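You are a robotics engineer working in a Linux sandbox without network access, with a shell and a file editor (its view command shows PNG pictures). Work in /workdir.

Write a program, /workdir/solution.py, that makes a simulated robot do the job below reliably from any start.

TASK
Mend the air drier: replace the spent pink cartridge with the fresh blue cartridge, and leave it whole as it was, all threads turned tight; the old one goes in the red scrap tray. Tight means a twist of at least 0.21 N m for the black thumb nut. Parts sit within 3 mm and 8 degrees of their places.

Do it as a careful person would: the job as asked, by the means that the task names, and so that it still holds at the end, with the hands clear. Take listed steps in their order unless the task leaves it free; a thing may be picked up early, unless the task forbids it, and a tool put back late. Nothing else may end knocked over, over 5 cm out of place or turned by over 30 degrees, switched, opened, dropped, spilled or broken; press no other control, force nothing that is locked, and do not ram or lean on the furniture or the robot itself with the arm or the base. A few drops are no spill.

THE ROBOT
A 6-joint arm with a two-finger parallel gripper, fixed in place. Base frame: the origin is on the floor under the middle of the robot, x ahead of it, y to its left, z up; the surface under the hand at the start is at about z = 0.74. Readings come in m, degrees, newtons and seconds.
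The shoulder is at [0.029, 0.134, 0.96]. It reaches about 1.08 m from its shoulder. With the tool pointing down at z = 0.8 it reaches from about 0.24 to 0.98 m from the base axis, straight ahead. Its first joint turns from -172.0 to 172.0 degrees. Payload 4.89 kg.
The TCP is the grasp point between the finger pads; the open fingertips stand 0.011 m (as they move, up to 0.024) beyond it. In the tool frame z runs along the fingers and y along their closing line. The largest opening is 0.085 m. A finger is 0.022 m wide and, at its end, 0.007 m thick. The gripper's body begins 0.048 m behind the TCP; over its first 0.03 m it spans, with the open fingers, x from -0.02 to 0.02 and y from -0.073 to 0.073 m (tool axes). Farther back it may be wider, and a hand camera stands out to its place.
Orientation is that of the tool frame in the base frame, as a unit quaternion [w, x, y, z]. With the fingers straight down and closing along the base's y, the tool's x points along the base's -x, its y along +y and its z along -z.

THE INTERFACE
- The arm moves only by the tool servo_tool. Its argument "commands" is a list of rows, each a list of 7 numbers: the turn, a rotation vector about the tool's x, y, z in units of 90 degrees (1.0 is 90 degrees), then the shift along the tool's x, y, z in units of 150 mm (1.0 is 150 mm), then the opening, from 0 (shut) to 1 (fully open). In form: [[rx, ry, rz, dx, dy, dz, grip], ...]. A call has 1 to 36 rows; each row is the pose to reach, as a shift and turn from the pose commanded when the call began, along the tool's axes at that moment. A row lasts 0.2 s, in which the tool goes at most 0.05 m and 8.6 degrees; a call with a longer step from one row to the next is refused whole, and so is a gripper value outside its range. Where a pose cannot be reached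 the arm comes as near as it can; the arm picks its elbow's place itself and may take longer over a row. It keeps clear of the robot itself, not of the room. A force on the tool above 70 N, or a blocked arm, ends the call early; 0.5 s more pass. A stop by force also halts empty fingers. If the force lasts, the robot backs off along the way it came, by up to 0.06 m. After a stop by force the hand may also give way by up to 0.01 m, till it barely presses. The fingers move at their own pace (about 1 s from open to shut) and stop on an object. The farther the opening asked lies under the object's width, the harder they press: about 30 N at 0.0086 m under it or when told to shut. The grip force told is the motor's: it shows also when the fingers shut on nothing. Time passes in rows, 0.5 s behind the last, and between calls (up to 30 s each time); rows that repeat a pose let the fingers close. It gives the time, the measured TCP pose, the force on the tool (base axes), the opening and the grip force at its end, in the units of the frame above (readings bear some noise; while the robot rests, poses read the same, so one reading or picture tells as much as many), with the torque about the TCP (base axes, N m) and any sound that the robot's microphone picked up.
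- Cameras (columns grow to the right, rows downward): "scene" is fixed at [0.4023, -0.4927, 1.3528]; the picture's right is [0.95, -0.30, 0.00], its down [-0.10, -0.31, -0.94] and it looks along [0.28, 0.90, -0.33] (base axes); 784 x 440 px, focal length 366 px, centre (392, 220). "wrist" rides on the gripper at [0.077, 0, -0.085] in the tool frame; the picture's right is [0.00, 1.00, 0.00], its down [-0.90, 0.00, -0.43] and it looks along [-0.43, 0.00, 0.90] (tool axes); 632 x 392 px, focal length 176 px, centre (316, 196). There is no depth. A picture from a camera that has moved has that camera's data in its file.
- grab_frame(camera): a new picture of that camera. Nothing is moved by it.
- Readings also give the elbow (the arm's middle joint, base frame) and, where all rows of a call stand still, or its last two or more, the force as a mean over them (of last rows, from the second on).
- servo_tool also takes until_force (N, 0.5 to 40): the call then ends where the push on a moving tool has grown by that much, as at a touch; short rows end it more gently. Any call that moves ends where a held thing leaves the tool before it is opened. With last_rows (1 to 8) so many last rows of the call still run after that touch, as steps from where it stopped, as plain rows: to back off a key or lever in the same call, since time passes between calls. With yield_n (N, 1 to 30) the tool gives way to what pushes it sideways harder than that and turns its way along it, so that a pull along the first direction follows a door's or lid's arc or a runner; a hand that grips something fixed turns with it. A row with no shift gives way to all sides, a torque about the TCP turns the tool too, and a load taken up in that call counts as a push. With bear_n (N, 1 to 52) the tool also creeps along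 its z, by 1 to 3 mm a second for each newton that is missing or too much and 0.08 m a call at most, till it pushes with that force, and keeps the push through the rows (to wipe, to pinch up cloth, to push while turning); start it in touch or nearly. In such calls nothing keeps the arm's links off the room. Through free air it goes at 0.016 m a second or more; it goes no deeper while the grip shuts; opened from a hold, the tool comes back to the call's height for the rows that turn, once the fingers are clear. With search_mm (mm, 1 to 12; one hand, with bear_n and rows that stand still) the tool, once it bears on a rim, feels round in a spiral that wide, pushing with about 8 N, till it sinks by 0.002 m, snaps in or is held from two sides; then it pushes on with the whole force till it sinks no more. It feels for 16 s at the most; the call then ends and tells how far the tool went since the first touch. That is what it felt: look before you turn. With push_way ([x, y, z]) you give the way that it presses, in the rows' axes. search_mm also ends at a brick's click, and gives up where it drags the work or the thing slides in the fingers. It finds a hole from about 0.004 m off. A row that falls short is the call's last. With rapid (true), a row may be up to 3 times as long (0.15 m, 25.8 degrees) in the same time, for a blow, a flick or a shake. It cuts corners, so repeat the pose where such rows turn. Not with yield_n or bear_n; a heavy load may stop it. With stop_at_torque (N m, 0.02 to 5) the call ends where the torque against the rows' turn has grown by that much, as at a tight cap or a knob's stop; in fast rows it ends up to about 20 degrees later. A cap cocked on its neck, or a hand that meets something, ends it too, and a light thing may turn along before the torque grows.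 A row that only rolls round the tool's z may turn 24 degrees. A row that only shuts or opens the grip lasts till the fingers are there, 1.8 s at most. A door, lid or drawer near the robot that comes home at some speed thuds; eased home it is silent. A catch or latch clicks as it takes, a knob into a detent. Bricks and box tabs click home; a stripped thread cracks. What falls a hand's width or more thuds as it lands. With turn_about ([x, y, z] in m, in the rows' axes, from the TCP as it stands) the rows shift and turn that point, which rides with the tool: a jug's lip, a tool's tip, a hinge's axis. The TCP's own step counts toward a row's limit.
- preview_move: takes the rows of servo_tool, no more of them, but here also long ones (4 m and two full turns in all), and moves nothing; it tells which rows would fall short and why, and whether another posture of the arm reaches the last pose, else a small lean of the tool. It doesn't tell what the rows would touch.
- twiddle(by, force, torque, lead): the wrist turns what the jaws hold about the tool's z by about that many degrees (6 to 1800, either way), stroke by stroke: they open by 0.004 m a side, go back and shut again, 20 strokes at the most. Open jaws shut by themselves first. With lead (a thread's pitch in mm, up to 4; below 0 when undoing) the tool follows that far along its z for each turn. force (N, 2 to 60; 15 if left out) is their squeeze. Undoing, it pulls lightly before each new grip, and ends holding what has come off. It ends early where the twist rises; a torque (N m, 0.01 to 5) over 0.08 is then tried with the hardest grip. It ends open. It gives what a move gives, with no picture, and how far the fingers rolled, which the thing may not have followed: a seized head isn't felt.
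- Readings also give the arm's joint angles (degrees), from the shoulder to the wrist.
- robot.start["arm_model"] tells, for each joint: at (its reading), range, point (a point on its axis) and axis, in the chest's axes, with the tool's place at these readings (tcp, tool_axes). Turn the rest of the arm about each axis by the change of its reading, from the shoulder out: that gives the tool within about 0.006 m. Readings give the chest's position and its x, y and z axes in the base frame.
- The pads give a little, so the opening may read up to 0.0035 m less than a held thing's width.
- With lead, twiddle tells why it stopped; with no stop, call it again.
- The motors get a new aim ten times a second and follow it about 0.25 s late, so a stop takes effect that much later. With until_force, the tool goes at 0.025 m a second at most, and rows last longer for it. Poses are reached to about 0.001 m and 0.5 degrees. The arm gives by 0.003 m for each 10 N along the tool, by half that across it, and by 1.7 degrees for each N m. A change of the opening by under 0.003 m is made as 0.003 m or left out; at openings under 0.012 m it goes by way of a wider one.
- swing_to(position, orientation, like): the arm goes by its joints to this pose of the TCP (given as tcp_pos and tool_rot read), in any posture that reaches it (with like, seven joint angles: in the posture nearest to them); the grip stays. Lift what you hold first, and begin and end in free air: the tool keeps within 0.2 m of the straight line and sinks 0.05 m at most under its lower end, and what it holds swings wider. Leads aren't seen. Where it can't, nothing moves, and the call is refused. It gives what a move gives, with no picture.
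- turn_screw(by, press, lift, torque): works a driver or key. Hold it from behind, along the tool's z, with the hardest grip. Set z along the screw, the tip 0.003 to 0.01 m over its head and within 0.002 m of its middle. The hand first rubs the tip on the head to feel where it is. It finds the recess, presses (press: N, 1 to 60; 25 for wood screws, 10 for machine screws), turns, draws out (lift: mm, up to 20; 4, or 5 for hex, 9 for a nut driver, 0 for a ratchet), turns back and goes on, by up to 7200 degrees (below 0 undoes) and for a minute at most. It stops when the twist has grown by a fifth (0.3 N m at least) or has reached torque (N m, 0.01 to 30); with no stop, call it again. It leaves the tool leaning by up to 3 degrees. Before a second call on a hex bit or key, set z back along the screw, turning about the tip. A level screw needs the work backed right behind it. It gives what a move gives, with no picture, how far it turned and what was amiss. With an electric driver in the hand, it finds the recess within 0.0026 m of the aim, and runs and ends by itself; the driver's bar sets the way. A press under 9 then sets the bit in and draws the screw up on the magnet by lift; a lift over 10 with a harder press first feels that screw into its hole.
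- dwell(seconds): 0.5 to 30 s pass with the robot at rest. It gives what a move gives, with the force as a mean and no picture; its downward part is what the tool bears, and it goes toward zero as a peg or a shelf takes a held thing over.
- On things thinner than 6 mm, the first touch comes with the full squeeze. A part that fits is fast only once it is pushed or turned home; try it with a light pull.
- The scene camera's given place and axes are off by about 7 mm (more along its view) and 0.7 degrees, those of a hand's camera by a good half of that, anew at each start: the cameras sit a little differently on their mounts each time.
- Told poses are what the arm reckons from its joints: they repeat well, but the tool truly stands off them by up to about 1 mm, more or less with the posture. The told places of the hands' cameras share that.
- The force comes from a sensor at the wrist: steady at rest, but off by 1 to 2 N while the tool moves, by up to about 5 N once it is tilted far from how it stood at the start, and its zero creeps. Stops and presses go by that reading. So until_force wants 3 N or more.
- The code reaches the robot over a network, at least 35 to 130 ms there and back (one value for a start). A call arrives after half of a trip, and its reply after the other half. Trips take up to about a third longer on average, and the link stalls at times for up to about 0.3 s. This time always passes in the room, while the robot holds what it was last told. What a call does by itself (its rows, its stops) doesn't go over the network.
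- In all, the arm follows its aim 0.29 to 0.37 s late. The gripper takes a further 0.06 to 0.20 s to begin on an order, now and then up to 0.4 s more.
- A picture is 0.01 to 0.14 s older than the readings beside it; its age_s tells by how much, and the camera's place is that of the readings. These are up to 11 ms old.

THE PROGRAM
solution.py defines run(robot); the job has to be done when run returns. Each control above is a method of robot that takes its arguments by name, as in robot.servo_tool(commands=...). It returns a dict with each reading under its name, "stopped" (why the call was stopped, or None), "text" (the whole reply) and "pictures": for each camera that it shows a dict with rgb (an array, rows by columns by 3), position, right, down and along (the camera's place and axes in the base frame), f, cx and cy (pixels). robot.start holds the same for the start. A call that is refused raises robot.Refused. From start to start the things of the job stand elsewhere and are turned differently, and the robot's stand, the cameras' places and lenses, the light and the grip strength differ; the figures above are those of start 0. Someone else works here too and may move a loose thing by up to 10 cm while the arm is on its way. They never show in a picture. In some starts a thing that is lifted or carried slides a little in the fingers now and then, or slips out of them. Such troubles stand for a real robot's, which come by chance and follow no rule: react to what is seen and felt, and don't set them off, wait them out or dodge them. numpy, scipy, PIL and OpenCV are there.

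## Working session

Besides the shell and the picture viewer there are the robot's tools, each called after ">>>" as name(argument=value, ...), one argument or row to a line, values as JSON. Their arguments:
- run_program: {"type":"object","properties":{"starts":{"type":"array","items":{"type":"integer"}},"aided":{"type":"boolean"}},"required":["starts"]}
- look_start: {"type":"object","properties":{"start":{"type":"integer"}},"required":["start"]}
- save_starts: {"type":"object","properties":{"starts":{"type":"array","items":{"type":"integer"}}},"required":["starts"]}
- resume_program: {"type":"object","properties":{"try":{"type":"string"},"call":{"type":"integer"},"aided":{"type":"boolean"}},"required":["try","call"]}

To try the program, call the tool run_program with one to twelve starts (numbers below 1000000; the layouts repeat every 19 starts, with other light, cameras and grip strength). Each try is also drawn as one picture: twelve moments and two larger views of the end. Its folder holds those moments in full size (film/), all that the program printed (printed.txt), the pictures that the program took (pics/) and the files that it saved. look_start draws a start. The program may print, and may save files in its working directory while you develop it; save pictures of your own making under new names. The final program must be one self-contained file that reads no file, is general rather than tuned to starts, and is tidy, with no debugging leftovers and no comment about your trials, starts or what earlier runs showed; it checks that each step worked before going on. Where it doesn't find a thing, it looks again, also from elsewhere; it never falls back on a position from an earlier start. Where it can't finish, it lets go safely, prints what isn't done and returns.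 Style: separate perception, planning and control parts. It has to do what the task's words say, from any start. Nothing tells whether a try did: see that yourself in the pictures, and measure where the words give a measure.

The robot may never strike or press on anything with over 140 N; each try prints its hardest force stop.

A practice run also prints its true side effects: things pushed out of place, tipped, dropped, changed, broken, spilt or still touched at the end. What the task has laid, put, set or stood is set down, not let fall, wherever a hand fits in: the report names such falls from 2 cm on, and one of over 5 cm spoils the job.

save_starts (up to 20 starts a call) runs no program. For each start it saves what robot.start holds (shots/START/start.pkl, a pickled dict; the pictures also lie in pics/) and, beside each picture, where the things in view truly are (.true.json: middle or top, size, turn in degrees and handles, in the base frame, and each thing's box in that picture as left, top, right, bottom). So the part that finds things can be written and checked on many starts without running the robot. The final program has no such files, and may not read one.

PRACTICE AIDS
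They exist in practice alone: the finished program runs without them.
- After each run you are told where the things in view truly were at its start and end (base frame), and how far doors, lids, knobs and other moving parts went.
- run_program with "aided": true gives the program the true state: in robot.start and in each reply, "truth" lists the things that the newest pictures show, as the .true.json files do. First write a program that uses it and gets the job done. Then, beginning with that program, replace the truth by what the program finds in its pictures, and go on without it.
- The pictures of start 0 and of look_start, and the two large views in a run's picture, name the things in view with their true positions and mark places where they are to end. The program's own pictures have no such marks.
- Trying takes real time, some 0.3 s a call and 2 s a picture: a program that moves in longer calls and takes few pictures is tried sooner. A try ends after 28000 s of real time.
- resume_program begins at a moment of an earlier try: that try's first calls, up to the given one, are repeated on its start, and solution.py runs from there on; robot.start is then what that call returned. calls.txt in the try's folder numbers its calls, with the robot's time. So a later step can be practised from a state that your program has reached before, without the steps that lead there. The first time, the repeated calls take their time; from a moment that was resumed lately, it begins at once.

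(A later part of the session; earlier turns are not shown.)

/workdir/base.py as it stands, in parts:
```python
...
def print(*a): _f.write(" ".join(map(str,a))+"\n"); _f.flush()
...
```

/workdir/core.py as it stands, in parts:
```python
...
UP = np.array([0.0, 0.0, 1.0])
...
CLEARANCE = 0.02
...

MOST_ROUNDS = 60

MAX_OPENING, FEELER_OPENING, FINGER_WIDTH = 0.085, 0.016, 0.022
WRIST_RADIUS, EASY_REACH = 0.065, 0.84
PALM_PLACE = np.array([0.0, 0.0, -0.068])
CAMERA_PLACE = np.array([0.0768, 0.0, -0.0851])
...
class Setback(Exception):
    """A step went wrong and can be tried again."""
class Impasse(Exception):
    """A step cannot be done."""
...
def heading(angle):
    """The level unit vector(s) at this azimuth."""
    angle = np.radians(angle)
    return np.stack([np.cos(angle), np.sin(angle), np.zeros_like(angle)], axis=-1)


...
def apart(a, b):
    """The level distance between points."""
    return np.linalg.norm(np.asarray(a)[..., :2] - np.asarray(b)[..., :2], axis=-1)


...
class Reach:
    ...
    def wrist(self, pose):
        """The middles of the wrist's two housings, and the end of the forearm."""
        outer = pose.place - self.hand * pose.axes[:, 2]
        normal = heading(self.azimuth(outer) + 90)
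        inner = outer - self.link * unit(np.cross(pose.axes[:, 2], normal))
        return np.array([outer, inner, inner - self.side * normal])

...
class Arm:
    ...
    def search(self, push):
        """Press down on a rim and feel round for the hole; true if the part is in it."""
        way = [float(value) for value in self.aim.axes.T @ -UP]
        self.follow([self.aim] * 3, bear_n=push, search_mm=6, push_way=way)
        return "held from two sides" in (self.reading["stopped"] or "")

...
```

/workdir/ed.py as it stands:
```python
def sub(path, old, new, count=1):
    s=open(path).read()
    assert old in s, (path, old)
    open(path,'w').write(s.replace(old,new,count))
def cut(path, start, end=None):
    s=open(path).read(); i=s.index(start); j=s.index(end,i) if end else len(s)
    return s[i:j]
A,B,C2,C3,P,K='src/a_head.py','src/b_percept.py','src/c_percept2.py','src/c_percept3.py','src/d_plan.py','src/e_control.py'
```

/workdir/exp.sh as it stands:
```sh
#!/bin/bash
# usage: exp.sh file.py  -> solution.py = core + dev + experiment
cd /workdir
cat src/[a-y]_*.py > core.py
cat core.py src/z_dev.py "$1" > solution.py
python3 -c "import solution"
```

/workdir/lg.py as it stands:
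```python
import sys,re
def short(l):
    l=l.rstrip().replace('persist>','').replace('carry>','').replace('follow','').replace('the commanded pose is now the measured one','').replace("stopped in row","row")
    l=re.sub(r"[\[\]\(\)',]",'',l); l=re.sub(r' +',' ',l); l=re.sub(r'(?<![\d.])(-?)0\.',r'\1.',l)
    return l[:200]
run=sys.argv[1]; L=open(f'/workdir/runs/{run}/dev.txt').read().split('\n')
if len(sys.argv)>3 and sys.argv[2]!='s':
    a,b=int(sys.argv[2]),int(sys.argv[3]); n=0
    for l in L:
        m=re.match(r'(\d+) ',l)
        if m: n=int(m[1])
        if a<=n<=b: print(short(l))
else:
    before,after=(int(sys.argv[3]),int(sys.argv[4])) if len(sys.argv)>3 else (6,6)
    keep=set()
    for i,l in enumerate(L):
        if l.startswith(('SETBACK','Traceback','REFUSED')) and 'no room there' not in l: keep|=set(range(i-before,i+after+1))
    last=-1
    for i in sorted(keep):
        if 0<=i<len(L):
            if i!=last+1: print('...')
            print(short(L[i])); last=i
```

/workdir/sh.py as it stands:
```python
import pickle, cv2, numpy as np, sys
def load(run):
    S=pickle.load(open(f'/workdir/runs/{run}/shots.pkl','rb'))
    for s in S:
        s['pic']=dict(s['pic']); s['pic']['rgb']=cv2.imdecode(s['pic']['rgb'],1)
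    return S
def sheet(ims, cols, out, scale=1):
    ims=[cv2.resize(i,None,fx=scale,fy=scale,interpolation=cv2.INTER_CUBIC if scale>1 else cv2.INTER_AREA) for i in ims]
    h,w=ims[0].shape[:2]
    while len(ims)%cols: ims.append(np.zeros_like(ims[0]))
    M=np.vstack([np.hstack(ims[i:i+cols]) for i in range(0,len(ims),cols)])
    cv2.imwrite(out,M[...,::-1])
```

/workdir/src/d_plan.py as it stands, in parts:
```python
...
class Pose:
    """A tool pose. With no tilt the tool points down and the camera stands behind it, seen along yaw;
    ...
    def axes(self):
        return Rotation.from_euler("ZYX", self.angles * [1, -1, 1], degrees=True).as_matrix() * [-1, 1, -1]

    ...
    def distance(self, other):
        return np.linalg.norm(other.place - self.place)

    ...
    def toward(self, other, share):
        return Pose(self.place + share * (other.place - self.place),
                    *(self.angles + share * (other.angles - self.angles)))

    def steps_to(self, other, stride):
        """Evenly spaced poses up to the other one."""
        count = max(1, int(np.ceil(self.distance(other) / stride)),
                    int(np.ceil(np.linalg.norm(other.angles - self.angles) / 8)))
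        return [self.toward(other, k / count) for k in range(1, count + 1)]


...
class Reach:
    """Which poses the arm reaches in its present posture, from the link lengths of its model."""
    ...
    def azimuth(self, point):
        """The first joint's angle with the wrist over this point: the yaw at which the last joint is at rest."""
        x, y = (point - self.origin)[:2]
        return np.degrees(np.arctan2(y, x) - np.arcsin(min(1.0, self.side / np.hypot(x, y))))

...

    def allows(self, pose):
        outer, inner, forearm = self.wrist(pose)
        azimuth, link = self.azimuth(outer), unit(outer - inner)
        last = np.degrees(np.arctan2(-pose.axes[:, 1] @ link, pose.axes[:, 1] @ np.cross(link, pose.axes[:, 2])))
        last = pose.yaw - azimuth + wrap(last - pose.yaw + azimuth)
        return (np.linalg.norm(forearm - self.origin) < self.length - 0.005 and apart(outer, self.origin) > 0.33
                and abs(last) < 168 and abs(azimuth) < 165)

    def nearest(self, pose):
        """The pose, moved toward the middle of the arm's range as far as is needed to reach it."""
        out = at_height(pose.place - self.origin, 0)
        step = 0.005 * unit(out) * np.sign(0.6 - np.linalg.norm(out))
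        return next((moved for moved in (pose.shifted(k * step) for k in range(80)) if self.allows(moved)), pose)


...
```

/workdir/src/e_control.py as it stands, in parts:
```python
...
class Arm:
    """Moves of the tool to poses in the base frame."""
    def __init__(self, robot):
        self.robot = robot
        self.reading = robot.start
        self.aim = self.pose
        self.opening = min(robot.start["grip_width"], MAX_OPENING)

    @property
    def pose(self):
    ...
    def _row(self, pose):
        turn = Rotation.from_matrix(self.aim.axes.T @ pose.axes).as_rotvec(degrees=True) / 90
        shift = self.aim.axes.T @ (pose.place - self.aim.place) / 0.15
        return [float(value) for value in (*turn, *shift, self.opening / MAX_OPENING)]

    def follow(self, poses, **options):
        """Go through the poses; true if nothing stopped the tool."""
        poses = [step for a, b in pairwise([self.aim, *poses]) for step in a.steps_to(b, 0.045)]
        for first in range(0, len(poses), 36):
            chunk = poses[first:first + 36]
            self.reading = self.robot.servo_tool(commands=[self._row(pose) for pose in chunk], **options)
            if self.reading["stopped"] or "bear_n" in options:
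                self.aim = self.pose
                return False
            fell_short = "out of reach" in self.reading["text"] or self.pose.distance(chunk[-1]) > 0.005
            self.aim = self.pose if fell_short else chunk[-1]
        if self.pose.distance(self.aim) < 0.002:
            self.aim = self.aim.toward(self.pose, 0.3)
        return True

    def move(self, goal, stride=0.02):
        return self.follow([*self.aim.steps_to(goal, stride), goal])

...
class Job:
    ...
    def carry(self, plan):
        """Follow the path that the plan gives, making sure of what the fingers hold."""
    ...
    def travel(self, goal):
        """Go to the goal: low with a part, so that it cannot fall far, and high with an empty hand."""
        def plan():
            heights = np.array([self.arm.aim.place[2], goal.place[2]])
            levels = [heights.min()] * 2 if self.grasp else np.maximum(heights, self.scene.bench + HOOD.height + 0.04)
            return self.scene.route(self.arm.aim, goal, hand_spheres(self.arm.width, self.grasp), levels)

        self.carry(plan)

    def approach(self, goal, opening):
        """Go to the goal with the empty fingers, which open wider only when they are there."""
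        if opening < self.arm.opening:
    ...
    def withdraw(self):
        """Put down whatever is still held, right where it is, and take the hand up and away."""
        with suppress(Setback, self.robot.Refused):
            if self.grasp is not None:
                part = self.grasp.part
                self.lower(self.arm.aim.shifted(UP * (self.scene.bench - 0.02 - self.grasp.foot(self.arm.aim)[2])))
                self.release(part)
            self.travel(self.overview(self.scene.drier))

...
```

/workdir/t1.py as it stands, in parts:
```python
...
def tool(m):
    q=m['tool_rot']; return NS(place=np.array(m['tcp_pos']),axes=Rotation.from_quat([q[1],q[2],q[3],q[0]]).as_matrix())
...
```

>>> resume_program(
  try="030_start50022",
  call=70,
)

```text
start 50022: the program ran to its end; ended at 578 s after 94 calls; force stops 22, the hardest at 472 N; side effects: drier spent on the floor; picture: runs/033_start50022/film.png
truly, at the start (base frame, m): red bowl seal middle [0.798, -0.218, 0.77], turned -135.0 degrees; felt pad middle [0.798, -0.218, 0.781], turned -135.0 degrees; fresh blue cartridge middle [0.925, -0.216, 0.782], turned 43.0 degrees; clear drier hood middle [0.798, -0.218, 0.828], turned -135.0 degrees; black thumb nut middle [0.798, -0.218, 0.895], turned -135.0 degrees; spent pink cartridge middle [0.798, -0.218, 0.828], turned -135.0 degrees; drier scrap top [0.607, -0.437, 0.744], turned -132.0 degrees
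truly, at the end (base frame, m): red bowl seal middle [0.798, -0.218, 0.77], turned -135.0 degrees; felt pad middle [0.798, -0.218, 0.781], turned -135.0 degrees; fresh blue cartridge middle [0.925, -0.216, 0.782], turned 43.0 degrees; felt pad middle [0.789, -0.363, 0.744], turned -134.0 degrees; clear drier hood middle [0.633, -0.238, 0.797], turned -135.0 degrees; drier scrap top [0.6, -0.44, 0.744], turned -133.0 degrees; leaflet middle [0.953, -0.448, 0.873], turned -125.0 degrees; red scrap tray middle [0.6, -0.44, 0.755], turned -133.0 degrees
Stuck: the spent cartridge cannot be found.
Not done: scrap.
```

```bash
cd /workdir && python3 lg.py 033_start50022 14 50
```

```text
14 t=395.6 study>approach>travel> .6834 -.4547 .9543 57.9 -.1 -.1 F -.49 .69 -.15 w .0849 .1
15 recover>search_bench>study>look PIC wrist
16 scrap>fetch>refresh>look PIC wrist
17 t=406.3 rescue>drag>approach>grip> .6834 -.4547 .9543 57.8 -.1 -.1 F -.45 .76 -.2 w .0161 .0
18 t=409.5 drag>approach>travel> .7109 -.4071 .838 33.3 20.2 .2 F -.86 .27 -.26 w .0161 .1
19 t=412.1 fetch>rescue>drag>feel> .7112 -.4075 .8078 33.1 20. .1 F -.7 .2 -.2 w .0161 .0 row 9: TOUCH
20 t=413.2 fetch>rescue>drag>move> .7111 -.4075 .8078 33.1 20. .1 F -1.3 .4 1.8 w .0161 .0
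21 t=415.9 fetch>rescue>drag>feel> .7444 -.3855 .8064 33.1 20. .1 F -.9 -.1 -.4 w .0161 .1
22 t=418.1 rescue>drag>lift> .7442 -.3851 .8561 33.1 20.1 . F -1.0 .3 -1.2 w .0161 .1
23 t=424.4 study>approach>travel> .7931 -.2865 1.0702 -139.3 . .4 F -.26 -.22 -.08 w .0161 .0
24 t=426.6 sweep>study>approach>grip> .7931 -.2865 1.0702 -139.3 . .4 F -.18 -.23 .03 w .0851 .2
25 search_bench>leads>sweep>study>look PIC wrist
26 t=430.5 study>approach>travel> .6271 -.2884 1.0696 -39.3 .2 .1 F .03 -.15 -.45 w .0851 .0
27 search_bench>leads>sweep>study>look PIC wrist
28 t=434.6 study>approach>travel> .6592 -.4519 1.0701 61.1 .2 .1 F -.19 .61 -.64 w .0851 .0
29 search_bench>leads>sweep>study>look PIC wrist
30 t=446.4 study>approach>travel> .7663 -.3626 .9529 -141. -. -.1 F -.25 .37 -.84 w .0851 .1
31 recover>search_bench>study>look PIC wrist
32 t=450.5 study>approach>travel> .6805 -.361 .953 -40.9 .3 -. F .01 .43 -.61 w .0851 .1
33 recover>search_bench>study>look PIC wrist
34 t=454.6 study>approach>travel> .6934 -.4461 .9534 59.1 .2 .3 F -.11 .7 -.79 w .0851 .1
35 recover>search_bench>study>look PIC wrist
36 scrap>fetch>refresh>look PIC wrist
37 t=464.8 rescue>drag>approach>grip> .6935 -.4461 .9534 59.1 .2 .3 F .02 .87 -.95 w .0156 .0
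38 t=468.7 drag>approach>travel> .7195 -.3975 .8359 -26. -.1 -.1 F .28 .27 -.57 w .0156 .1
39 t=471.3 fetch>rescue>drag>feel> .7196 -.3973 .8052 -25.9 -.1 -. F .1 .5 1.2 w .0156 .0 row 9: TOUCH
40 t=472.5 fetch>rescue>drag>move> .7196 -.3973 .8052 -25.9 -.1 -. F -.4 .9 2.7 w .0156 .1
41 t=475.4 fetch>rescue>drag>feel> .7551 -.415 .8052 -26. -.1 -.1 F -1.1 1.0 2.8 w .0156 .4
42 t=477.5 rescue>drag>lift> .7552 -.4148 .8537 -25.9 -.1 -.1 F .0 .7 -1.0 w .0156 .1
43 t=482.3 study>approach>travel> .8046 -.2981 1.0691 -139.4 .3 .2 F -.37 .49 -.3 w .0156 .1
44 t=484.5 sweep>study>approach>grip> .8046 -.2982 1.0691 -139.4 .3 .2 F -.55 .21 -.13 w .0851 .0
45 search_bench>leads>sweep>study>look PIC wrist
46 t=488.3 study>approach>travel> .6388 -.3004 1.0691 -39.4 -. .4 F -.07 .06 -.56 w .0851 .1
47 search_bench>leads>sweep>study>look PIC wrist
48 t=492.2 study>approach>travel> .6693 -.4637 1.0697 60.5 .2 . F -.34 .42 -.33 w .0851 .1
49 search_bench>leads>sweep>study>look PIC wrist
50 t=504.5 study>approach>travel> .8003 -.3804 .9548 -140.2 -.2 .1 F -.16 .28 -.14 w .0851 .0
```

View /workdir/runs/033_start50022/film.png

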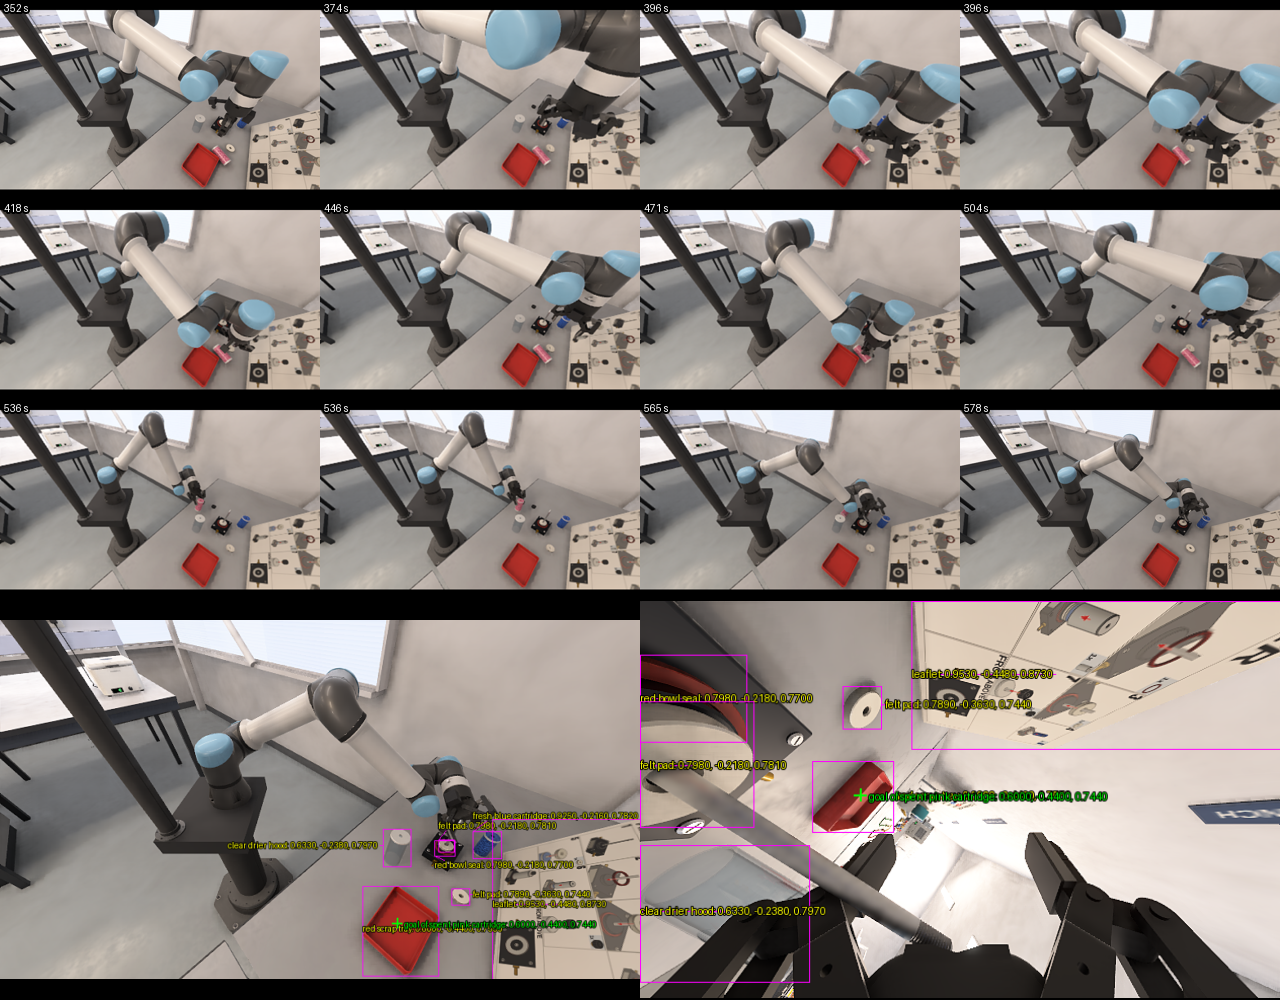

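```bash
cd /workdir && python3 lg.py 033_start50022 55 94 | cut -c1-190
```

```text
55 recover>search_bench>study>look PIC wrist
56 scrap>fetch>refresh>look PIC wrist
57 t=517.0 fetch>rescue>approach>grip> .7285 -.4655 .9542 59.6 -.3 -.1 F -.13 .79 -.38 w .0644 .1
58 t=522.3 rescue>approach>travel> .7647 -.4355 .8396 -77.9 -25. .2 F -.66 .38 -.46 w .0644 .1
59 t=526.7 fetch>rescue>take>feel> .7647 -.435 .7703 -77.9 -25. .2 F -1.3 .3 -.3 w .0644 .1
60 t=528.6 fetch>rescue>take>grip> .7649 -.4351 .7707 -78.3 -24.9 .1 F -1.1 .61 1.56 w .0412 32.3
61 t=530.5 fetch>rescue>lift> .7651 -.4352 .8152 -78.3 -24.8 .1 F -1.0 .9 -2.3 w .0412 32.2
62 fetch>rescue>park>refresh>look PIC wrist
63 t=536.3 park>set_down>travel> .6696 -.0891 .8405 -78.5 65.4 .2 F .36 -1.58 -.92 w .0412 32.2
64 t=539.2 park>set_down>lower>feel> .6697 -.0899 .8022 -78.3 65.9 -.1 F .9 -1.4 1.7 w .0412 32.7 row 12: TOUCH
65 t=541.0 park>set_down>release>grip> .6697 -.0899 .8022 -78.5 65.9 -. F .52 -1.37 1.35 w .0649 .1
66 t=543.1 set_down>release>lift> .6696 -.0898 .8604 -78.3 65.9 -.1 F .0 -.9 .9 w .0649 .0 out of reach approached as far as the arm can: row 7 row 7: the arm would meet the robots body; sho
67 fetch>rescue>park>set_down>look PIC wrist
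68 t=544.2 study>approach>travel> .6697 -.0898 .8603 -78.5 65.9 -. F .2 -1.1 .8 w .0649 .1 out of reach approached as far as the arm can: row 1 row 1: the arm would meet the robots body; sho
69 t=547.0 sweep>study>approach>grip> .7393 -.1445 .8099 -146.7 62.7 55. F 13.0 -9.46 -11.11 w .0676 .0 stops so far: 1 the hardest at 358 N | row 1: the force on the tool passed its limit a
70 t=548.3 sweep>study>approach>grip> .8114 -.2349 .934 -176.8 56.9 76.1 F 119.1 -68.9 -76.76 w .0633 .1 stops so far: 2 the hardest at 463 N | row 1: the force on the tool passed its limit 
71 t=549.4 sweep>study>approach>grip> .8044 -.2507 .8854 -181.9 43.5 78.8 F 39.89 -67.59 -34.23 w .066 1.5 the forearm leant on something up to 228 N | hardest press of base trunk or arm so 
72 search_bench>leads>sweep>study>look PIC wrist
73 t=552.3 study>approach>travel> .7963 -.2666 .9091 -179.5 31.1 78.4 F 4.9 -8.9 2.1 w .0839 .0 the forearm leant on something up to 1145 N | hardest press of base trunk or arm so far: 1125 
SETBACK the arm was stopped on its way
 SCENE tray array .597 -.439 .74 45.0 {thumb: array .811 -.05 .76 array. . 1. hood: array .631 -.238 .853 array. . 1. felt : array .788 -.364 .749 array. . 1. fresh: array .924 -.217 .824 ar
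74 t=553.6 study>approach>travel> .7967 -.2627 .9097 -183.4 31.4 81.2 F -10.7 2.7 11.0 w .0851 .1 hardest press of base trunk or arm so far: 1125 N | stops so far: 5 the hardest at 463 N | r
SETBACK the arm was stopped on its way
 SCENE tray array .597 -.439 .74 45.0 {thumb: array .811 -.05 .76 array. . 1. hood: array .631 -.238 .853 array. . 1. felt : array .788 -.364 .749 array. . 1. fresh: array .924 -.217 .824 ar
75 t=555.2 study>approach>travel> .7991 -.2585 .9024 -184. 30.6 81.3 F 1.4 7.0 9.5 w .0865 1.3 out of reach approached as far as the arm can: row 1 row 1: joint 5 at its end 1 is at the shou
SETBACK the arm was stopped on its way
 SCENE tray array .597 -.439 .74 45.0 {thumb: array .811 -.05 .76 array. . 1. hood: array .631 -.238 .853 array. . 1. felt : array .788 -.364 .749 array. . 1. fresh: array .924 -.217 .824 ar
76 t=556.0 study>approach>travel> .8001 -.2562 .9 -183.8 29. 82.5 F -41.1 .1 17.2 w .0851 .2 out of reach approached as far as the arm can: row 1 row 1: joint 5 at its end 1 is at the should
SETBACK the arm was stopped on its way
 SCENE tray array .597 -.439 .74 45.0 {thumb: array .811 -.05 .76 array. . 1. hood: array .631 -.238 .853 array. . 1. felt : array .788 -.364 .749 array. . 1. fresh: array .924 -.217 .824 ar
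77 t=556.9 study>approach>travel> .8005 -.257 .8971 -184. 30.3 81.6 F -14.8 3.5 -7.7 w .086 .1 out of reach approached as far as the arm can: row 1 row 1: joint 5 at its end 1 is at the shou
SETBACK the arm was stopped on its way
 SCENE tray array .597 -.439 .74 45.0 {thumb: array .811 -.05 .76 array. . 1. hood: array .631 -.238 .853 array. . 1. felt : array .788 -.364 .749 array. . 1. fresh: array .924 -.217 .824 ar
78 t=557.6 study>approach>travel> .8011 -.2565 .895 -184. 30.6 82.1 F -5.1 -1.7 27.5 w .086 .1 out of reach approached as far as the arm can: row 1 row 1: joint 5 at its end 1 is at the shou
SETBACK the arm was stopped on its way
 SCENE tray array .597 -.439 .74 45.0 {thumb: array .811 -.05 .76 array. . 1. hood: array .631 -.238 .853 array. . 1. felt : array .788 -.364 .749 array. . 1. fresh: array .924 -.217 .824 ar
79 t=558.6 study>approach>travel> .8009 -.2559 .8934 -183.7 30. 82.4 F -38.0 -4.9 41.4 w .0851 .1 out of reach approached as far as the arm can: row 1 row 1: joint 5 at its end 1 is at the s
SETBACK the arm was stopped on its way
 SCENE tray array .597 -.439 .74 45.0 {thumb: array .811 -.05 .76 array. . 1. hood: array .631 -.238 .853 array. . 1. felt : array .788 -.364 .749 array. . 1. fresh: array .924 -.217 .824 ar
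80 t=560.1 study>approach>travel> .8013 -.2561 .8899 -183.9 30.9 82.2 F 6.7 -23.2 44.5 w .0851 .1 out of reach approached as far as the arm can: row 1 row 1: joint 5 at its end 1 is at the s
SETBACK the arm was stopped on its way
 SCENE tray array .597 -.439 .74 45.0 {thumb: array .811 -.05 .76 array. . 1. hood: array .631 -.238 .853 array. . 1. felt : array .788 -.364 .749 array. . 1. fresh: array .924 -.217 .824 ar
81 t=561.0 study>approach>travel> .8014 -.256 .8879 -183.9 30.5 82.2 F 4.5 -26.5 54.0 w .0849 .0 out of reach approached as far as the arm can: row 1 row 1: joint 5 at its end 1 is at the sh
SETBACK the arm was stopped on its way
 SCENE tray array .597 -.439 .74 45.0 {thumb: array .811 -.05 .76 array. . 1. hood: array .631 -.238 .853 array. . 1. felt : array .788 -.364 .749 array. . 1. fresh: array .924 -.217 .824 ar
82 t=562.5 study>approach>travel> .8011 -.256 .8851 -183.8 30.7 82.2 F -5.1 -25.3 63.8 w .0851 .0 out of reach approached as far as the arm can: row 1 row 1: joint 5 at its end 1 is at the s
SETBACK the arm was stopped on its way
 SCENE tray array .597 -.439 .74 45.0 {thumb: array .811 -.05 .76 array. . 1. hood: array .631 -.238 .853 array. . 1. felt : array .788 -.364 .749 array. . 1. fresh: array .924 -.217 .824 ar
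83 t=563.5 study>approach>travel> .8013 -.256 .8827 -183.8 30.8 82.2 F -4.3 -21.0 59.8 w .0851 .1 out of reach approached as far as the arm can: row 1 row 1: joint 5 at its end 1 is at the s
SETBACK the arm was stopped on its way
 SCENE tray array .597 -.439 .74 45.0 {thumb: array .811 -.05 .76 array. . 1. hood: array .631 -.238 .853 array. . 1. felt : array .788 -.364 .749 array. . 1. fresh: array .924 -.217 .824 ar
84 t=564.5 study>approach>travel> .8013 -.2561 .8809 -183.7 30.8 82.2 F -39.3 1.3 19.6 w .0851 .1 out of reach approached as far as the arm can: row 1 row 1: joint 5 at its end 1 is at the s
85 search_bench>leads>sweep>study>look PIC wrist
86 t=566.3 study>approach>travel> .8013 -.2573 .8772 -183.8 31.6 81.6 F -57.7 13.7 3.3 w .0856 .0 out of reach approached as far as the arm can: row 1 row 1: joint 5 at its end 1 is at the s
SETBACK the arm was stopped on its way
 SCENE tray array .597 -.439 .74 45.0 {thumb: array .811 -.05 .76 array. . 1. hood: array .631 -.238 .853 array. . 1. felt : array .788 -.364 .749 array. . 1. fresh: array .924 -.217 .824 ar
87 t=567.9 study>approach>travel> .8022 -.2571 .871 -183.6 32.5 81.5 F -48.5 5.5 11.9 w .0856 .1 out of reach approached as far as the arm can: row 1 row 1: joint 5 at its end 1 is at the sh
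SETBACK the arm was stopped on its way
 SCENE tray array .597 -.439 .74 45.0 {thumb: array .811 -.05 .76 array. . 1. hood: array .631 -.238 .853 array. . 1. felt : array .788 -.364 .749 array. . 1. fresh: array .924 -.217 .824 ar
88 t=571.2 study>approach>travel> .8034 -.2571 .8661 -183.5 34.2 80.7 F -6.0 10.0 2.4 w .0865 2.0 out of reach approached as far as the arm can: row 1 row 1: joint 5 at its end 1 is at the s
SETBACK the arm was stopped on its way
 SCENE tray array .597 -.439 .74 45.0 {thumb: array .811 -.05 .76 array. . 1. hood: array .631 -.238 .853 array. . 1. felt : array .788 -.364 .749 array. . 1. fresh: array .924 -.217 .824 ar
89 t=572.0 study>approach>travel> .8029 -.2555 .8652 -183.5 33. 82. F -45.2 3.2 27.7 w .0849 .0 out of reach approached as far as the arm can: row 1 row 1: joint 5 at its end 1 is at the sho
SETBACK the arm was stopped on its way
 SCENE tray array .597 -.439 .74 45.0 {thumb: array .811 -.05 .76 array. . 1. hood: array .631 -.238 .853 array. . 1. felt : array .788 -.364 .749 array. . 1. fresh: array .924 -.217 .824 ar
90 t=573.3 study>approach>travel> .8036 -.257 .8614 -183.6 34.2 80.9 F -25.6 4.1 .9 w .0856 .0 out of reach approached as far as the arm can: row 1 row 1: joint 5 at its end 1 is at the shou
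SETBACK the arm was stopped on its way
 SCENE tray array .597 -.439 .74 45.0 {thumb: array .811 -.05 .76 array. . 1. hood: array .631 -.238 .853 array. . 1. felt : array .788 -.364 .749 array. . 1. fresh: array .924 -.217 .824 ar
91 t=574.7 study>approach>travel> .8052 -.2586 .8609 -182.9 38. 79.3 F -3.5 12.8 -4.4 w .086 .6 out of reach approached as far as the arm can: row 1 row 1: joint 5 at its end 1 is at the sho
SETBACK the arm was stopped on its way
 SCENE tray array .597 -.439 .74 45.0 {thumb: array .811 -.05 .76 array. . 1. hood: array .631 -.238 .853 array. . 1. felt : array .788 -.364 .749 array. . 1. fresh: array .924 -.217 .824 ar
92 t=575.4 study>approach>travel> .8058 -.2583 .856 -183. 38.1 79.7 F -1.0 6.0 -26.3 w .0865 .7 heard: thud | hardest press of base trunk or arm so far: 1125 N | stops so far: 21 the hardest
SETBACK the arm was stopped on its way
 SCENE tray array .597 -.439 .74 45.0 {thumb: array .811 -.05 .76 array. . 1. hood: array .631 -.238 .853 array. . 1. felt : array .788 -.364 .749 array. . 1. fresh: array .924 -.217 .824 ar
93 t=576.5 study>approach>travel> .8059 -.2582 .8673 -182.6 37.9 79.3 F -3.7 4.0 -5.9 w .0865 1.8 hardest press of base trunk or arm so far: 1125 N | stops so far: 22 the hardest at 472 N | 
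SETBACK the arm was stopped on its way
 SCENE tray array .597 -.439 .74 45.0 {thumb: array .811 -.05 .76 array. . 1. hood: array .631 -.238 .853 array. . 1. felt : array .788 -.364 .749 array. . 1. fresh: array .924 -.217 .824 ar
94 t=578.1 _mend>withdraw>travel> .8046 -.2585 .8858 -183.6 37.9 80. F -.4 -.9 1.1 w .086 1.9 out of reach approached as far as the arm can: row 3 row 3: the arm would meet the robots body; 
SETBACK the arm was stopped on its way
 SCENE tray array .597 -.439 .74 45.0 {thumb: array .811 -.05 .76 array. . 1. hood: array .631 -.238 .853 array. . 1. felt : array .788 -.364 .749 array. . 1. fresh: array .924 -.217 .824 ar
drier .79693728 -.21910625 .7400791 corr -4.37159788 .93806677 5.71893454 .50950904 -.0222531 -.13905092 cpu 42.354636817
```

```bash
cd /workdir && grep -E "^(66|68|69|70|75|94) " runs/033_start50022/dev.txt | cut -c1-900; echo; grep -l "out of reach" runs/*/dev.txt | wc -l; grep -h -o "out of reach.*" runs/0[12]*/dev.txt | sed -E 's/[0-9]+(\.[0-9]+)?/N/g' | cut -c1-200 | sort | uniq -c | sort -rn | head -20; python3 - <<'E'
from sh import *
for s in load('033_start50022'):
    if s['n'] in (56,62,67,72): print(s['n'], s['reading']['joint angles'], s['reading']['elbow'])
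E
```

```text
66 t=543.1 set_down>release>lift>carry>follow [0.6696, -0.0898, 0.8604] [-78.3  65.9  -0.1] F [0.0, -0.9, 0.9] w 0.0649 0.0 out of reach, approached as far as the arm can: row 7 (row 7: the arm would meet the robot's body; short by 0.007 m and 0.0 degrees)
68 t=544.2 study>approach>travel>carry>follow [0.6697, -0.0898, 0.8603] [-78.5  65.9  -0. ] F [0.2, -1.1, 0.8] w 0.0649 0.1 out of reach, approached as far as the arm can: row 1 (row 1: the arm would meet the robot's body; short by 0.021 m and 0.0 degrees)
69 t=547.0 sweep>study>approach>grip>follow [0.7393, -0.1445, 0.8099] [-146.7   62.7   55. ] F [13.0, -9.46, -11.11] w 0.0676 0.0 stops so far: 1, the hardest at 358 N | stopped in row 1: the force on the tool passed its limit at 358 N (the readings are from after the stop); the commanded pose is now the measured one
70 t=548.3 sweep>study>approach>grip>follow [0.8114, -0.2349, 0.934] [-176.8   56.9   76.1] F [119.1, -68.9, -76.76] w 0.0633 0.1 stops so far: 2, the hardest at 463 N | stopped in row 1: the force on the tool passed its limit at 463 N (the readings are from after the stop); the commanded pose is now the measured one
75 t=555.2 study>approach>travel>carry>follow [0.7991, -0.2585, 0.9024] [-184.    30.6   81.3] F [1.4, 7.0, 9.5] w 0.0865 1.3 out of reach, approached as far as the arm can: row 1 (row 1: joint 5 at its end (1 is at the shoulder); short by 0.011 m and 0.0 degrees) | hardest press of base, trunk or arm so far: 1125 N | stops so far: 6, the hardest at 463 N | stopped in row 1: the force on the tool passed its limit at 101 N (the readings are from after the stop); the commanded pose is now the measured one
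94 t=578.1 _mend>withdraw>travel>carry>follow [0.8046, -0.2585, 0.8858] [-183.6   37.9   80. ] F [-0.4, -0.9, 1.1] w 0.086 1.9 out of reach, approached as far as the arm can: row 3 (row 3: the arm would meet the robot's body; short by 0.012 m and 4.0 degrees) | hardest press of base, trunk or arm so far: 1125 N | stops so far: 23, the hardest at 472 N | stopped in row 4: the force on the tool passed its limit at 86 N (the readings are from after the stop); the commanded pose is now the measured one

7
      6 out of reach, approached as far as the arm can: row N (row N: joint N at its end (N is at the shoulder); short by N m and N degrees)
56 [-44.2, 47.7, 0.0, 49.7, 97.6, 90.2, -103.9] [0.2901, -0.2141, 1.2461]
62 [-45.0, 72.8, 0.0, 19.4, 71.1, 76.5, 30.8] [0.352, -0.2818, 1.086]
67 [-0.7, 44.0, 0.0, 109.0, 178.4, 153.1, 61.9] [0.355, 0.003, 1.2661]
72 [-10.9, 62.5, 0.0, 67.8, 138.9, 171.8, 127.1] [0.431, -0.064, 1.156]
```

```bash
cd /workdir && grep -l "preview_move" -r --include=*.py . | head; grep -c "out of reach" runs/*/dev.txt | grep -v ":0"; python3 -c "
import pickle
st=pickle.load(open('/workdir/shots/14/start.pkl','rb')); print(st['joint angles'], st['tcp_pos'])"
```

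```text
runs/014_start12/dev.txt:1
runs/014_start31/dev.txt:1
runs/014_start5/dev.txt:1
runs/022_start3/dev.txt:1
runs/022_start7/dev.txt:1
runs/023_start7/dev.txt:1
runs/033_start50022/dev.txt:19
[-27.6, -1.1, 0.0, 88.9, 87.8, 90.0, -27.6] [0.5505, -0.1057, 1.1575]
```

```bash
cd /workdir && grep -h "out of reach" runs/022_start3/dev.txt runs/022_start7/dev.txt runs/023_start7/dev.txt | cut -c1-330; cat > exp/e9.py <<'E'


def run(robot):
    import json
    arm = Arm(robot); reach = Reach(robot.start); out = []
    arm.opening = 0.085
    for r, z in ((0.45, 0.82), (0.62, 0.82), (0.80, 0.82), (0.62, 1.0)):
        p = np.array([r, 0.134, z])
        for yaw in range(-165, 166, 15):
            for sign in (-1, 1):
                poses = [Pose(p + UP * 0.1, yaw / 2), Pose(p, yaw)] + [Pose(p, yaw, sign * t) for t in range(4, 85, 4)]
                try:
                    res = robot.preview_move(commands=[arm._row(q) for q in poses])
                    out.append((r, z, yaw, sign, res["text"], {k: str(v) for k, v in res.items() if k not in ("text", "pictures")}))
                except robot.Refused as e:
                    out.append((r, z, yaw, sign, "REFUSED " + str(e), {}))
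    json.dump(out, open("prev.json", "w"))
E
./exp.sh exp/e9.py
```

```text
148 t=525.8 check_hold>release>lift>carry>follow [0.8664, -0.2863, 1.0551] [-37.3   0.2   0.1] F [0.4, 0.0, 0.0] w 0.0639 0.0 out of reach, approached as far as the arm can: row 6 (row 6: joint 3 at its end (1 is at the shoulder); short by 0.01 m and 0.0 degrees)
209 t=665.6 check_hold>release>lift>carry>follow [0.8312, -0.3228, 1.0963] [-27.3   0.2  -0.2] F [-0.9, 0.7, 0.2] w 0.0787 0.0 out of reach, approached as far as the arm can: row 7 (row 7: joint 3 at its end (1 is at the shoulder); short by 0.008 m and 0.0 degrees)
254 t=800.2 check_hold>release>lift>carry>follow [0.8317, -0.3226, 1.0955] [-27.    0.2   0.1] F [-0.8, -0.2, -0.9] w 0.0783 0.1 out of reach, approached as far as the arm can: row 7 (row 7: joint 3 at its end (1 is at the shoulder); short by 0.007 m and 0.0 degrees)
```

>>> run_program(
  starts=[0],
  aided=true,
)

```text
start 0: the program ran to its end; ended at 9 s after 184 calls; force stops 0; side effects: none; picture: runs/034_start0/film.png
truly, at the start (base frame, m): red bowl seal middle [0.668, 0.41, 0.77], turned -90.0 degrees; fresh blue cartridge middle [0.562, 0.534, 0.782], turned 79.0 degrees; clear drier hood middle [0.668, 0.41, 0.828], turned -90.0 degrees; black thumb nut middle [0.668, 0.41, 0.895], turned -90.0 degrees; spent pink cartridge middle [0.668, 0.41, 0.828], turned -90.0 degrees; drier scrap top [0.688, 0.12, 0.744], turned -87.0 degrees
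truly, at the end (base frame, m): red bowl seal middle [0.668, 0.41, 0.77], turned -90.0 degrees; fresh blue cartridge middle [0.562, 0.534, 0.782], turned 79.0 degrees; clear drier hood middle [0.668, 0.41, 0.828], turned -90.0 degrees; black thumb nut middle [0.668, 0.41, 0.895], turned -90.0 degrees; spent pink cartridge middle [0.668, 0.41, 0.828], turned -90.0 degrees; drier scrap top [0.688, 0.12, 0.744], turned -87.0 degrees
```

```bash
cd /workdir && python3 - <<'E'
import json,re,collections
O=json.load(open('runs/034_start0/prev.json'))
print(O[0][4][:600], O[0][5]); 
for o in O:
    if 'body' in o[4]: print(o[:4],o[4][:900],str(o[5])[:500]); break
E
```

```text
would fall short: row 12, 13, 14, 15, 16, 17, 18, 19, 20, 21, 22, 23 (row 12: the arm would meet the robot's body; short by 0.0 m and 3.0 degrees; no clear posture reaches the last pose from here; it does with the tool turned by [2.0, 0.0, 15.0] degrees about the base axes) {'stopped': 'None', 'would fall short': "row 12, 13, 14, 15, 16, 17, 18, 19, 20, 21, 22, 23 (row 12: the arm would meet the robot's body; short by 0.0 m and 3.0 degrees; no clear posture reaches the last pose from here; it does with the tool turned by [2.0, 0.0, 15.0] degrees about the base axes)", 'truth': "[{'name': 'red bowl seal', 'centre': [0.668, 0.41, 0.77], 'size': [0.058, 0.058, 0.004], 'yaw': -90.0, 'tilt': 0, 'foot_top_z': [0.768, 0.772]}, {'name': 'fresh blue cartridge', 'centre': [0.562, 0.534, 0.782], 'size': [0.042, 0.042, 0.084], 'yaw': 79.0, 'tilt': 0, 'foot_top_z': [0.74, 0.824]}, {'name': 'clear drier hood', 'centre': [0.668, 0.41, 0.828], 'size': [0.056, 0.056, 0.113], 'yaw': -90.0, 'tilt': 0, 'foot_top_z': [0.772, 0.885]}, {'name': 'black thumb nut', 'centre': [0.668, 0.41, 0.895], 'size': [0.032, 0.032, 0.02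], 'yaw': -90.0, 'tilt': 0, 'foot_top_z': [0.885, 0.905]}, {'name': 'spent pink cartridge', 'centre': [0.668, 0.41, 0.828], 'size': [0.042, 0.042, 0.084], 'yaw': -90.0, 'tilt': 0, 'foot_top_z': [0.786, 0.87]}, {'name': 'drier scrap', 'top': [0.688, 0.12, 0.744], 'size': [0.154, 0.114], 'yaw': -87.0}]"}
[0.45, 0.82, -165, -1] would fall short: row 12, 13, 14, 15, 16, 17, 18, 19, 20, 21, 22, 23 (row 12: the arm would meet the robot's body; short by 0.0 m and 3.0 degrees; no clear posture reaches the last pose from here; it does with the tool turned by [2.0, 0.0, 15.0] degrees about the base axes) {'stopped': 'None', 'would fall short': "row 12, 13, 14, 15, 16, 17, 18, 19, 20, 21, 22, 23 (row 12: the arm would meet the robot's body; short by 0.0 m and 3.0 degrees; no clear posture reaches the last pose from here; it does with the tool turned by [2.0, 0.0, 15.0] degrees about the base axes)", 'truth': "[{'name': 'red bowl seal', 'centre': [0.668, 0.41, 0.77], 'size': [0.058, 0.058, 0.004], 'yaw': -90.0, 'tilt': 0, 'foot_top_z': [0.768, 0.772]}, {'name': 'fresh blue cartridge', 'centre': [0
```

```bash
cd /workdir && cat > t33.py <<'E'
import json,re,collections,pickle
from core import *
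O=json.load(open('runs/034_start0/prev.json'))
T=collections.defaultdict(dict)
for r,z,yaw,sign,text,d in O:
    m=re.search(r'\(row (\d+): ([^;]*);',text)
    T[(r,z,sign)][yaw]=(4*(int(m[1])-2), 'b' if 'body' in m[2] else ('j'+re.search(r'joint (\d)',m[2])[1] if 'joint' in m[2] else m[2][:5])) if m else None
if __name__=='__main__':
    print(' '*16+' '.join(f'{y:5d}' for y in range(-165,166,15)))
    for k,v in T.items(): print(f'{str(k):16s}'+' '.join(f'{v[y][0]}{v[y][1]}'.rjust(5) if v[y] else '    -' for y in range(-165,166,15)))
    print(O[-30][4][:200])
E
python3 t33.py
```

```text
                 -165  -150  -135  -120  -105   -90   -75   -60   -45   -30   -15     0    15    30    45    60    75    90   105   120   135   150   165
(0.45, 0.82, -1)  40b   40b   44b     -     -     -     -     -     -     -     -     -     -     -     -     -     -     -     -   64b   72b   76b  72j4
(0.45, 0.82, 1)  80j6     -     -     -     -     -     -   64b   72b   76b  72j4   52b   40b   40b   44b     -     -     -     -     -     -     -  80j6
(0.62, 0.82, -1) 84j4     -     -     -     -     -     -     -     -     -     -     -     -     -     -     -     -     -     -   64b   80b     -     -
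(0.62, 0.82, 1)  80j6     -     -     -     -     -     -   64b   80b     -     -     -  84j4     -     -     -     -     -     -     -     -     -  80j6
(0.8, 0.82, -1)     -     -     -     -     -     -     -  80j3  64j3  52j3  44j3  44j3  44j3  44j3  52j3  60j3  80j3     -   68b   64b     -     -     -
(0.8, 0.82, 1)   44j3  44j3  52j3  60j3  80j3     -   68b   64b     -     -     -     -     -     -     -     -     -     -     -  80j3  64j3  52j3  44j3
(0.62, 1.0, -1)     -     -     -     -     -     -     -     -     -     -     -     -     -     -     -     -     -     -     -   60b   84b     -     -
(0.62, 1.0, 1)   80j6     -     -     -     -     -     -   60b   84b     -     -     -     -     -     -     -     -     -     -     -     -     -  80j6
every row is in reach
```

```bash
cd /workdir && python3 - <<'E'
from ed import *
sub(P,'''    def allows(self, pose):
''','''    def is_unfolded(self, pose):
        """Whether the tool leans little enough out of the arm's plane to keep clear of the forearm."""
        normal = heading(self.azimuth(pose.place - self.hand * pose.axes[:, 2]) + 90)
        return SIDE_LEANS[0] < np.degrees(np.arcsin(np.clip(pose.axes[:, 2] @ normal, -1, 1))) < SIDE_LEANS[1]

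    def allows(self, pose):
''')
sub(P,"and abs(last) < 168 and abs(azimuth) < 165)","and abs(last) < 168 and abs(azimuth) < 165 and self.is_unfolded(pose))")
sub(P,'''        """The pose, moved toward the middle of the arm's range as far as is needed to reach it."""
''','''        """The pose, tilted less and moved toward the middle of the arm's range as far as is needed to reach it."""
        eased = (replace(pose, tilt=share * pose.tilt) for share in np.linspace(1, 0, 31))
        pose = next(filter(self.is_unfolded, eased), pose)
''')
sub(A,"WRIST_RADIUS, EASY_REACH = 0.065, 0.84\n","WRIST_RADIUS, EASY_REACH, SIDE_LEANS = 0.065, 0.84, (-45.0, 62.0)\n")
E
cat > exp/e10.py <<'E'


def run(robot):
    import json, random
    random.seed(1)
    arm = Arm(robot); reach = Reach(robot.start); out = []
    arm.opening = 0.085
    while len(out) < 700:
        az = random.uniform(-50, 60); r = random.uniform(0.33, 0.95)
        p = reach.origin * [1, 1, 0] + r * heading(az) + UP * random.choice([0.77, 0.8, 0.85, 0.92, 1.0, 1.1])
        yaw = reach.azimuth(p) + random.uniform(-166, 166); sign = random.choice([-1, 1])
        poses = [Pose(p, yaw, sign * t) for t in range(0, 77, 4)]
        ok = [k for k, q in enumerate(poses) if reach.allows(q)]
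        if not ok: continue
        # the extreme allowed tilts
        first = Pose(reach.origin * [1, 1, 0] + 0.6 * heading(az) + UP * 0.95, yaw)
        use = [poses[k] for k in ok]
        rows = [Pose(first.place, (yaw + az) / 2), first, first.toward(use[0], 0.5)] + use
        try:
            res = robot.preview_move(commands=[arm._row(q) for q in rows])
            out.append((list(p), yaw, reach.azimuth(p), [0, 0, 0] + [q.tilt for q in use], res["text"]))
        except robot.Refused as e:
            out.append((list(p), yaw, reach.azimuth(p), [], "REFUSED " + str(e)))
    json.dump(out, open("prev.json", "w"))
E
./exp.sh exp/e10.py
```

```text
(no output)
```

>>> run_program(
  starts=[0],
  aided=true,
)

```text
start 0: the program ran to its end; ended at 36 s after 700 calls; force stops 0; side effects: none; picture: runs/035_start0/film.png
truly, at the start (base frame, m): red bowl seal middle [0.668, 0.41, 0.77], turned -90.0 degrees; fresh blue cartridge middle [0.562, 0.534, 0.782], turned 79.0 degrees; clear drier hood middle [0.668, 0.41, 0.828], turned -90.0 degrees; black thumb nut middle [0.668, 0.41, 0.895], turned -90.0 degrees; spent pink cartridge middle [0.668, 0.41, 0.828], turned -90.0 degrees; drier scrap top [0.688, 0.12, 0.744], turned -87.0 degrees
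truly, at the end (base frame, m): red bowl seal middle [0.668, 0.41, 0.77], turned -90.0 degrees; fresh blue cartridge middle [0.562, 0.534, 0.782], turned 79.0 degrees; clear drier hood middle [0.668, 0.41, 0.828], turned -90.0 degrees; black thumb nut middle [0.668, 0.41, 0.895], turned -90.0 degrees; spent pink cartridge middle [0.668, 0.41, 0.828], turned -90.0 degrees; drier scrap top [0.688, 0.12, 0.744], turned -87.0 degrees
```

```bash
cd /workdir && cat > t34.py <<'E'
import json,re,collections,pickle,sys
from core import *
O=json.load(open(f'runs/{sys.argv[1]}/prev.json'))
reach=Reach(pickle.load(open('shots/0/start.pkl','rb')))
c=collections.Counter(); L=[]
for p,yaw,az,tilts,text in O:
    m=re.search(r'short: row ([\d, ]+)\(row (\d+): ([^;]*);',text)
    if not m: c[text[:20]]+=1; continue
    rows=[int(x) for x in m[1].replace(',',' ').split()]
    c[m[3][:30]]+=1
    q=Pose(np.array(p),yaw,tilts[rows[0]-1]); outer,inner,fore=reach.wrist(q)
    L.append((m[3][:22],round(apart(p,reach.origin),2),round(p[2],2),round(yaw-az),[tilts[r-1] for r in rows][:1]+[tilts[rows[-1]-1]],rows[0],'outer',round(apart(outer,reach.origin),3),'fore',round(np.linalg.norm(fore-reach.origin),3)))
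print(c)
for l in sorted(L)[:70]: print(*l)
E
python3 t34.py 035_start0
```

```text
Counter({'every row is in reac': 664, 'joint 6 at its end (1 is at th': 36})
joint 6 at its end (1  0.33 0.85 -135 [0, 64] 2 outer 0.332 fore 0.243
joint 6 at its end (1  0.34 0.92 -152 [0, 0] 2 outer 0.337 fore 0.291
joint 6 at its end (1  0.35 0.92 -147 [0, 56] 2 outer 0.351 fore 0.302
joint 6 at its end (1  0.35 0.92 -138 [0, -4] 2 outer 0.355 fore 0.305
joint 6 at its end (1  0.36 0.77 -140 [0, 60] 2 outer 0.361 fore 0.241
joint 6 at its end (1  0.37 0.8 -152 [0, 48] 2 outer 0.368 fore 0.256
joint 6 at its end (1  0.4 0.92 -155 [0, 44] 2 outer 0.405 fore 0.347
joint 6 at its end (1  0.42 1.0 -138 [0, 64] 2 outer 0.415 fore 0.407
joint 6 at its end (1  0.42 1.1 -157 [0, 40] 2 outer 0.423 fore 0.487
joint 6 at its end (1  0.44 0.77 -146 [0, 56] 2 outer 0.439 fore 0.323
joint 6 at its end (1  0.46 0.8 -149 [0, 56] 2 outer 0.461 fore 0.351
joint 6 at its end (1  0.48 0.8 -138 [0, 64] 2 outer 0.48 fore 0.37
joint 6 at its end (1  0.49 1.0 -153 [0, -40] 2 outer 0.487 fore 0.464
joint 6 at its end (1  0.49 1.0 -138 [0, -52] 2 outer 0.491 fore 0.467
joint 6 at its end (1  0.57 0.8 156 [0, -72] 2 outer 0.566 fore 0.458
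joint 6 at its end (1  0.59 0.85 -128 [0, 72] 2 outer 0.587 fore 0.49
joint 6 at its end (1  0.6 0.8 -150 [0, -76] 2 outer 0.598 fore 0.49
joint 6 at its end (1  0.6 0.8 -136 [0, 68] 2 outer 0.598 fore 0.49
joint 6 at its end (1  0.65 0.92 151 [0, 56] 2 outer 0.646 fore 0.569
joint 6 at its end (1  0.67 1.0 -134 [0, 56] 2 outer 0.667 fore 0.622
joint 6 at its end (1  0.68 0.8 146 [0, 60] 2 outer 0.683 fore 0.576
joint 6 at its end (1  0.68 1.1 -140 [0, -76] 2 outer 0.684 fore 0.687
joint 6 at its end (1  0.69 0.92 -141 [0, -76] 2 outer 0.694 fore 0.615
joint 6 at its end (1  0.7 0.85 149 [0, 60] 2 outer 0.696 fore 0.597
joint 6 at its end (1  0.71 1.1 153 [0, 28] 2 outer 0.708 fore 0.708
joint 6 at its end (1  0.73 0.92 -144 [0, 40] 2 outer 0.725 fore 0.646
joint 6 at its end (1  0.74 0.92 162 [0, 36] 2 outer 0.743 fore 0.663
joint 6 at its end (1  0.75 1.0 -165 [0, 20] 2 outer 0.755 fore 0.702
joint 6 at its end (1  0.78 0.92 -158 [0, 24] 2 outer 0.776 fore 0.694
joint 6 at its end (1  0.8 0.77 158 [0, -68] 2 outer 0.8 fore 0.69
joint 6 at its end (1  0.81 0.85 -140 [0, -76] 2 outer 0.812 fore 0.714
joint 6 at its end (1  0.81 1.0 -146 [0, -76] 2 outer 0.811 fore 0.755
joint 6 at its end (1  0.88 1.0 -154 [0, -72] 2 outer 0.882 fore 0.821
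joint 6 at its end (1  0.91 0.77 -161 [0, 0] 2 outer 0.908 fore 0.8
joint 6 at its end (1  0.93 0.77 140 [0, -64] 2 outer 0.931 fore 0.823
joint 6 at its end (1  0.94 1.0 138 [0, -60] 2 outer 0.945 fore 0.882
```

```bash
cd /workdir && python3 - <<'E'
from ed import *
old=cut(K,'''    def follow(self, poses, **options):''','''    def move(self''')
new='''    def _servo(self, poses, options):
        rows = [self._row(pose) for pose in poses]
        steep = any(abs(pose.tilt) > 35 for pose in poses)
        if steep and "robot's body" in self.robot.preview_move(commands=rows)["text"]:
            raise Setback("the arm would run into itself")
        self.reading = self.robot.servo_tool(commands=rows, **options)

    def follow(self, poses, **options):
        """Go through the poses; true if nothing stopped the tool."""
        poses = [step for a, b in pairwise([self.aim, *poses]) for step in a.steps_to(b, 0.045)]
        for first in range(0, len(poses), 36):
            chunk = poses[first:first + 36]
            self._servo(chunk, options)
            if self.reading["stopped"] or "bear_n" in options:
                self.aim = self.pose
                self._count_knock()
                return False
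            fell_short = "out of reach" in self.reading["text"] or self.pose.distance(chunk[-1]) > 0.005
            self.aim = self.pose if fell_short else chunk[-1]
        if self.pose.distance(self.aim) < 0.002:
            self.aim = self.aim.toward(self.pose, 0.3)
        return True

    def _count_knock(self):
        if "passed its limit" in (self.reading["stopped"] or ""):
            self.knocks += 1
            if self.knocks > MOST_KNOCKS:
                raise Impasse("the hand keeps running into something")

'''
sub(K,old,new)
sub(K,'''        self.opening = min(robot.start["grip_width"], MAX_OPENING)
''','''        self.opening = min(robot.start["grip_width"], MAX_OPENING)
        self.knocks = 0
''')
sub(A,"MOST_ROUNDS = 60\n","MOST_ROUNDS, MOST_KNOCKS = 60, 2\n")
sub(K,'''        self.carry(plan)
''','''        self.carry(plan)
        if self.arm.pose.distance(goal) > CLEARANCE:
            raise Setback("the hand did not get there")
''')
sub(K,"with suppress(Setback, self.robot.Refused):\n            if self.grasp","with suppress(Setback, Impasse, self.robot.Refused):\n            if self.grasp")
E
./exp.sh exp/e8.py
```

```text
(no output)
```

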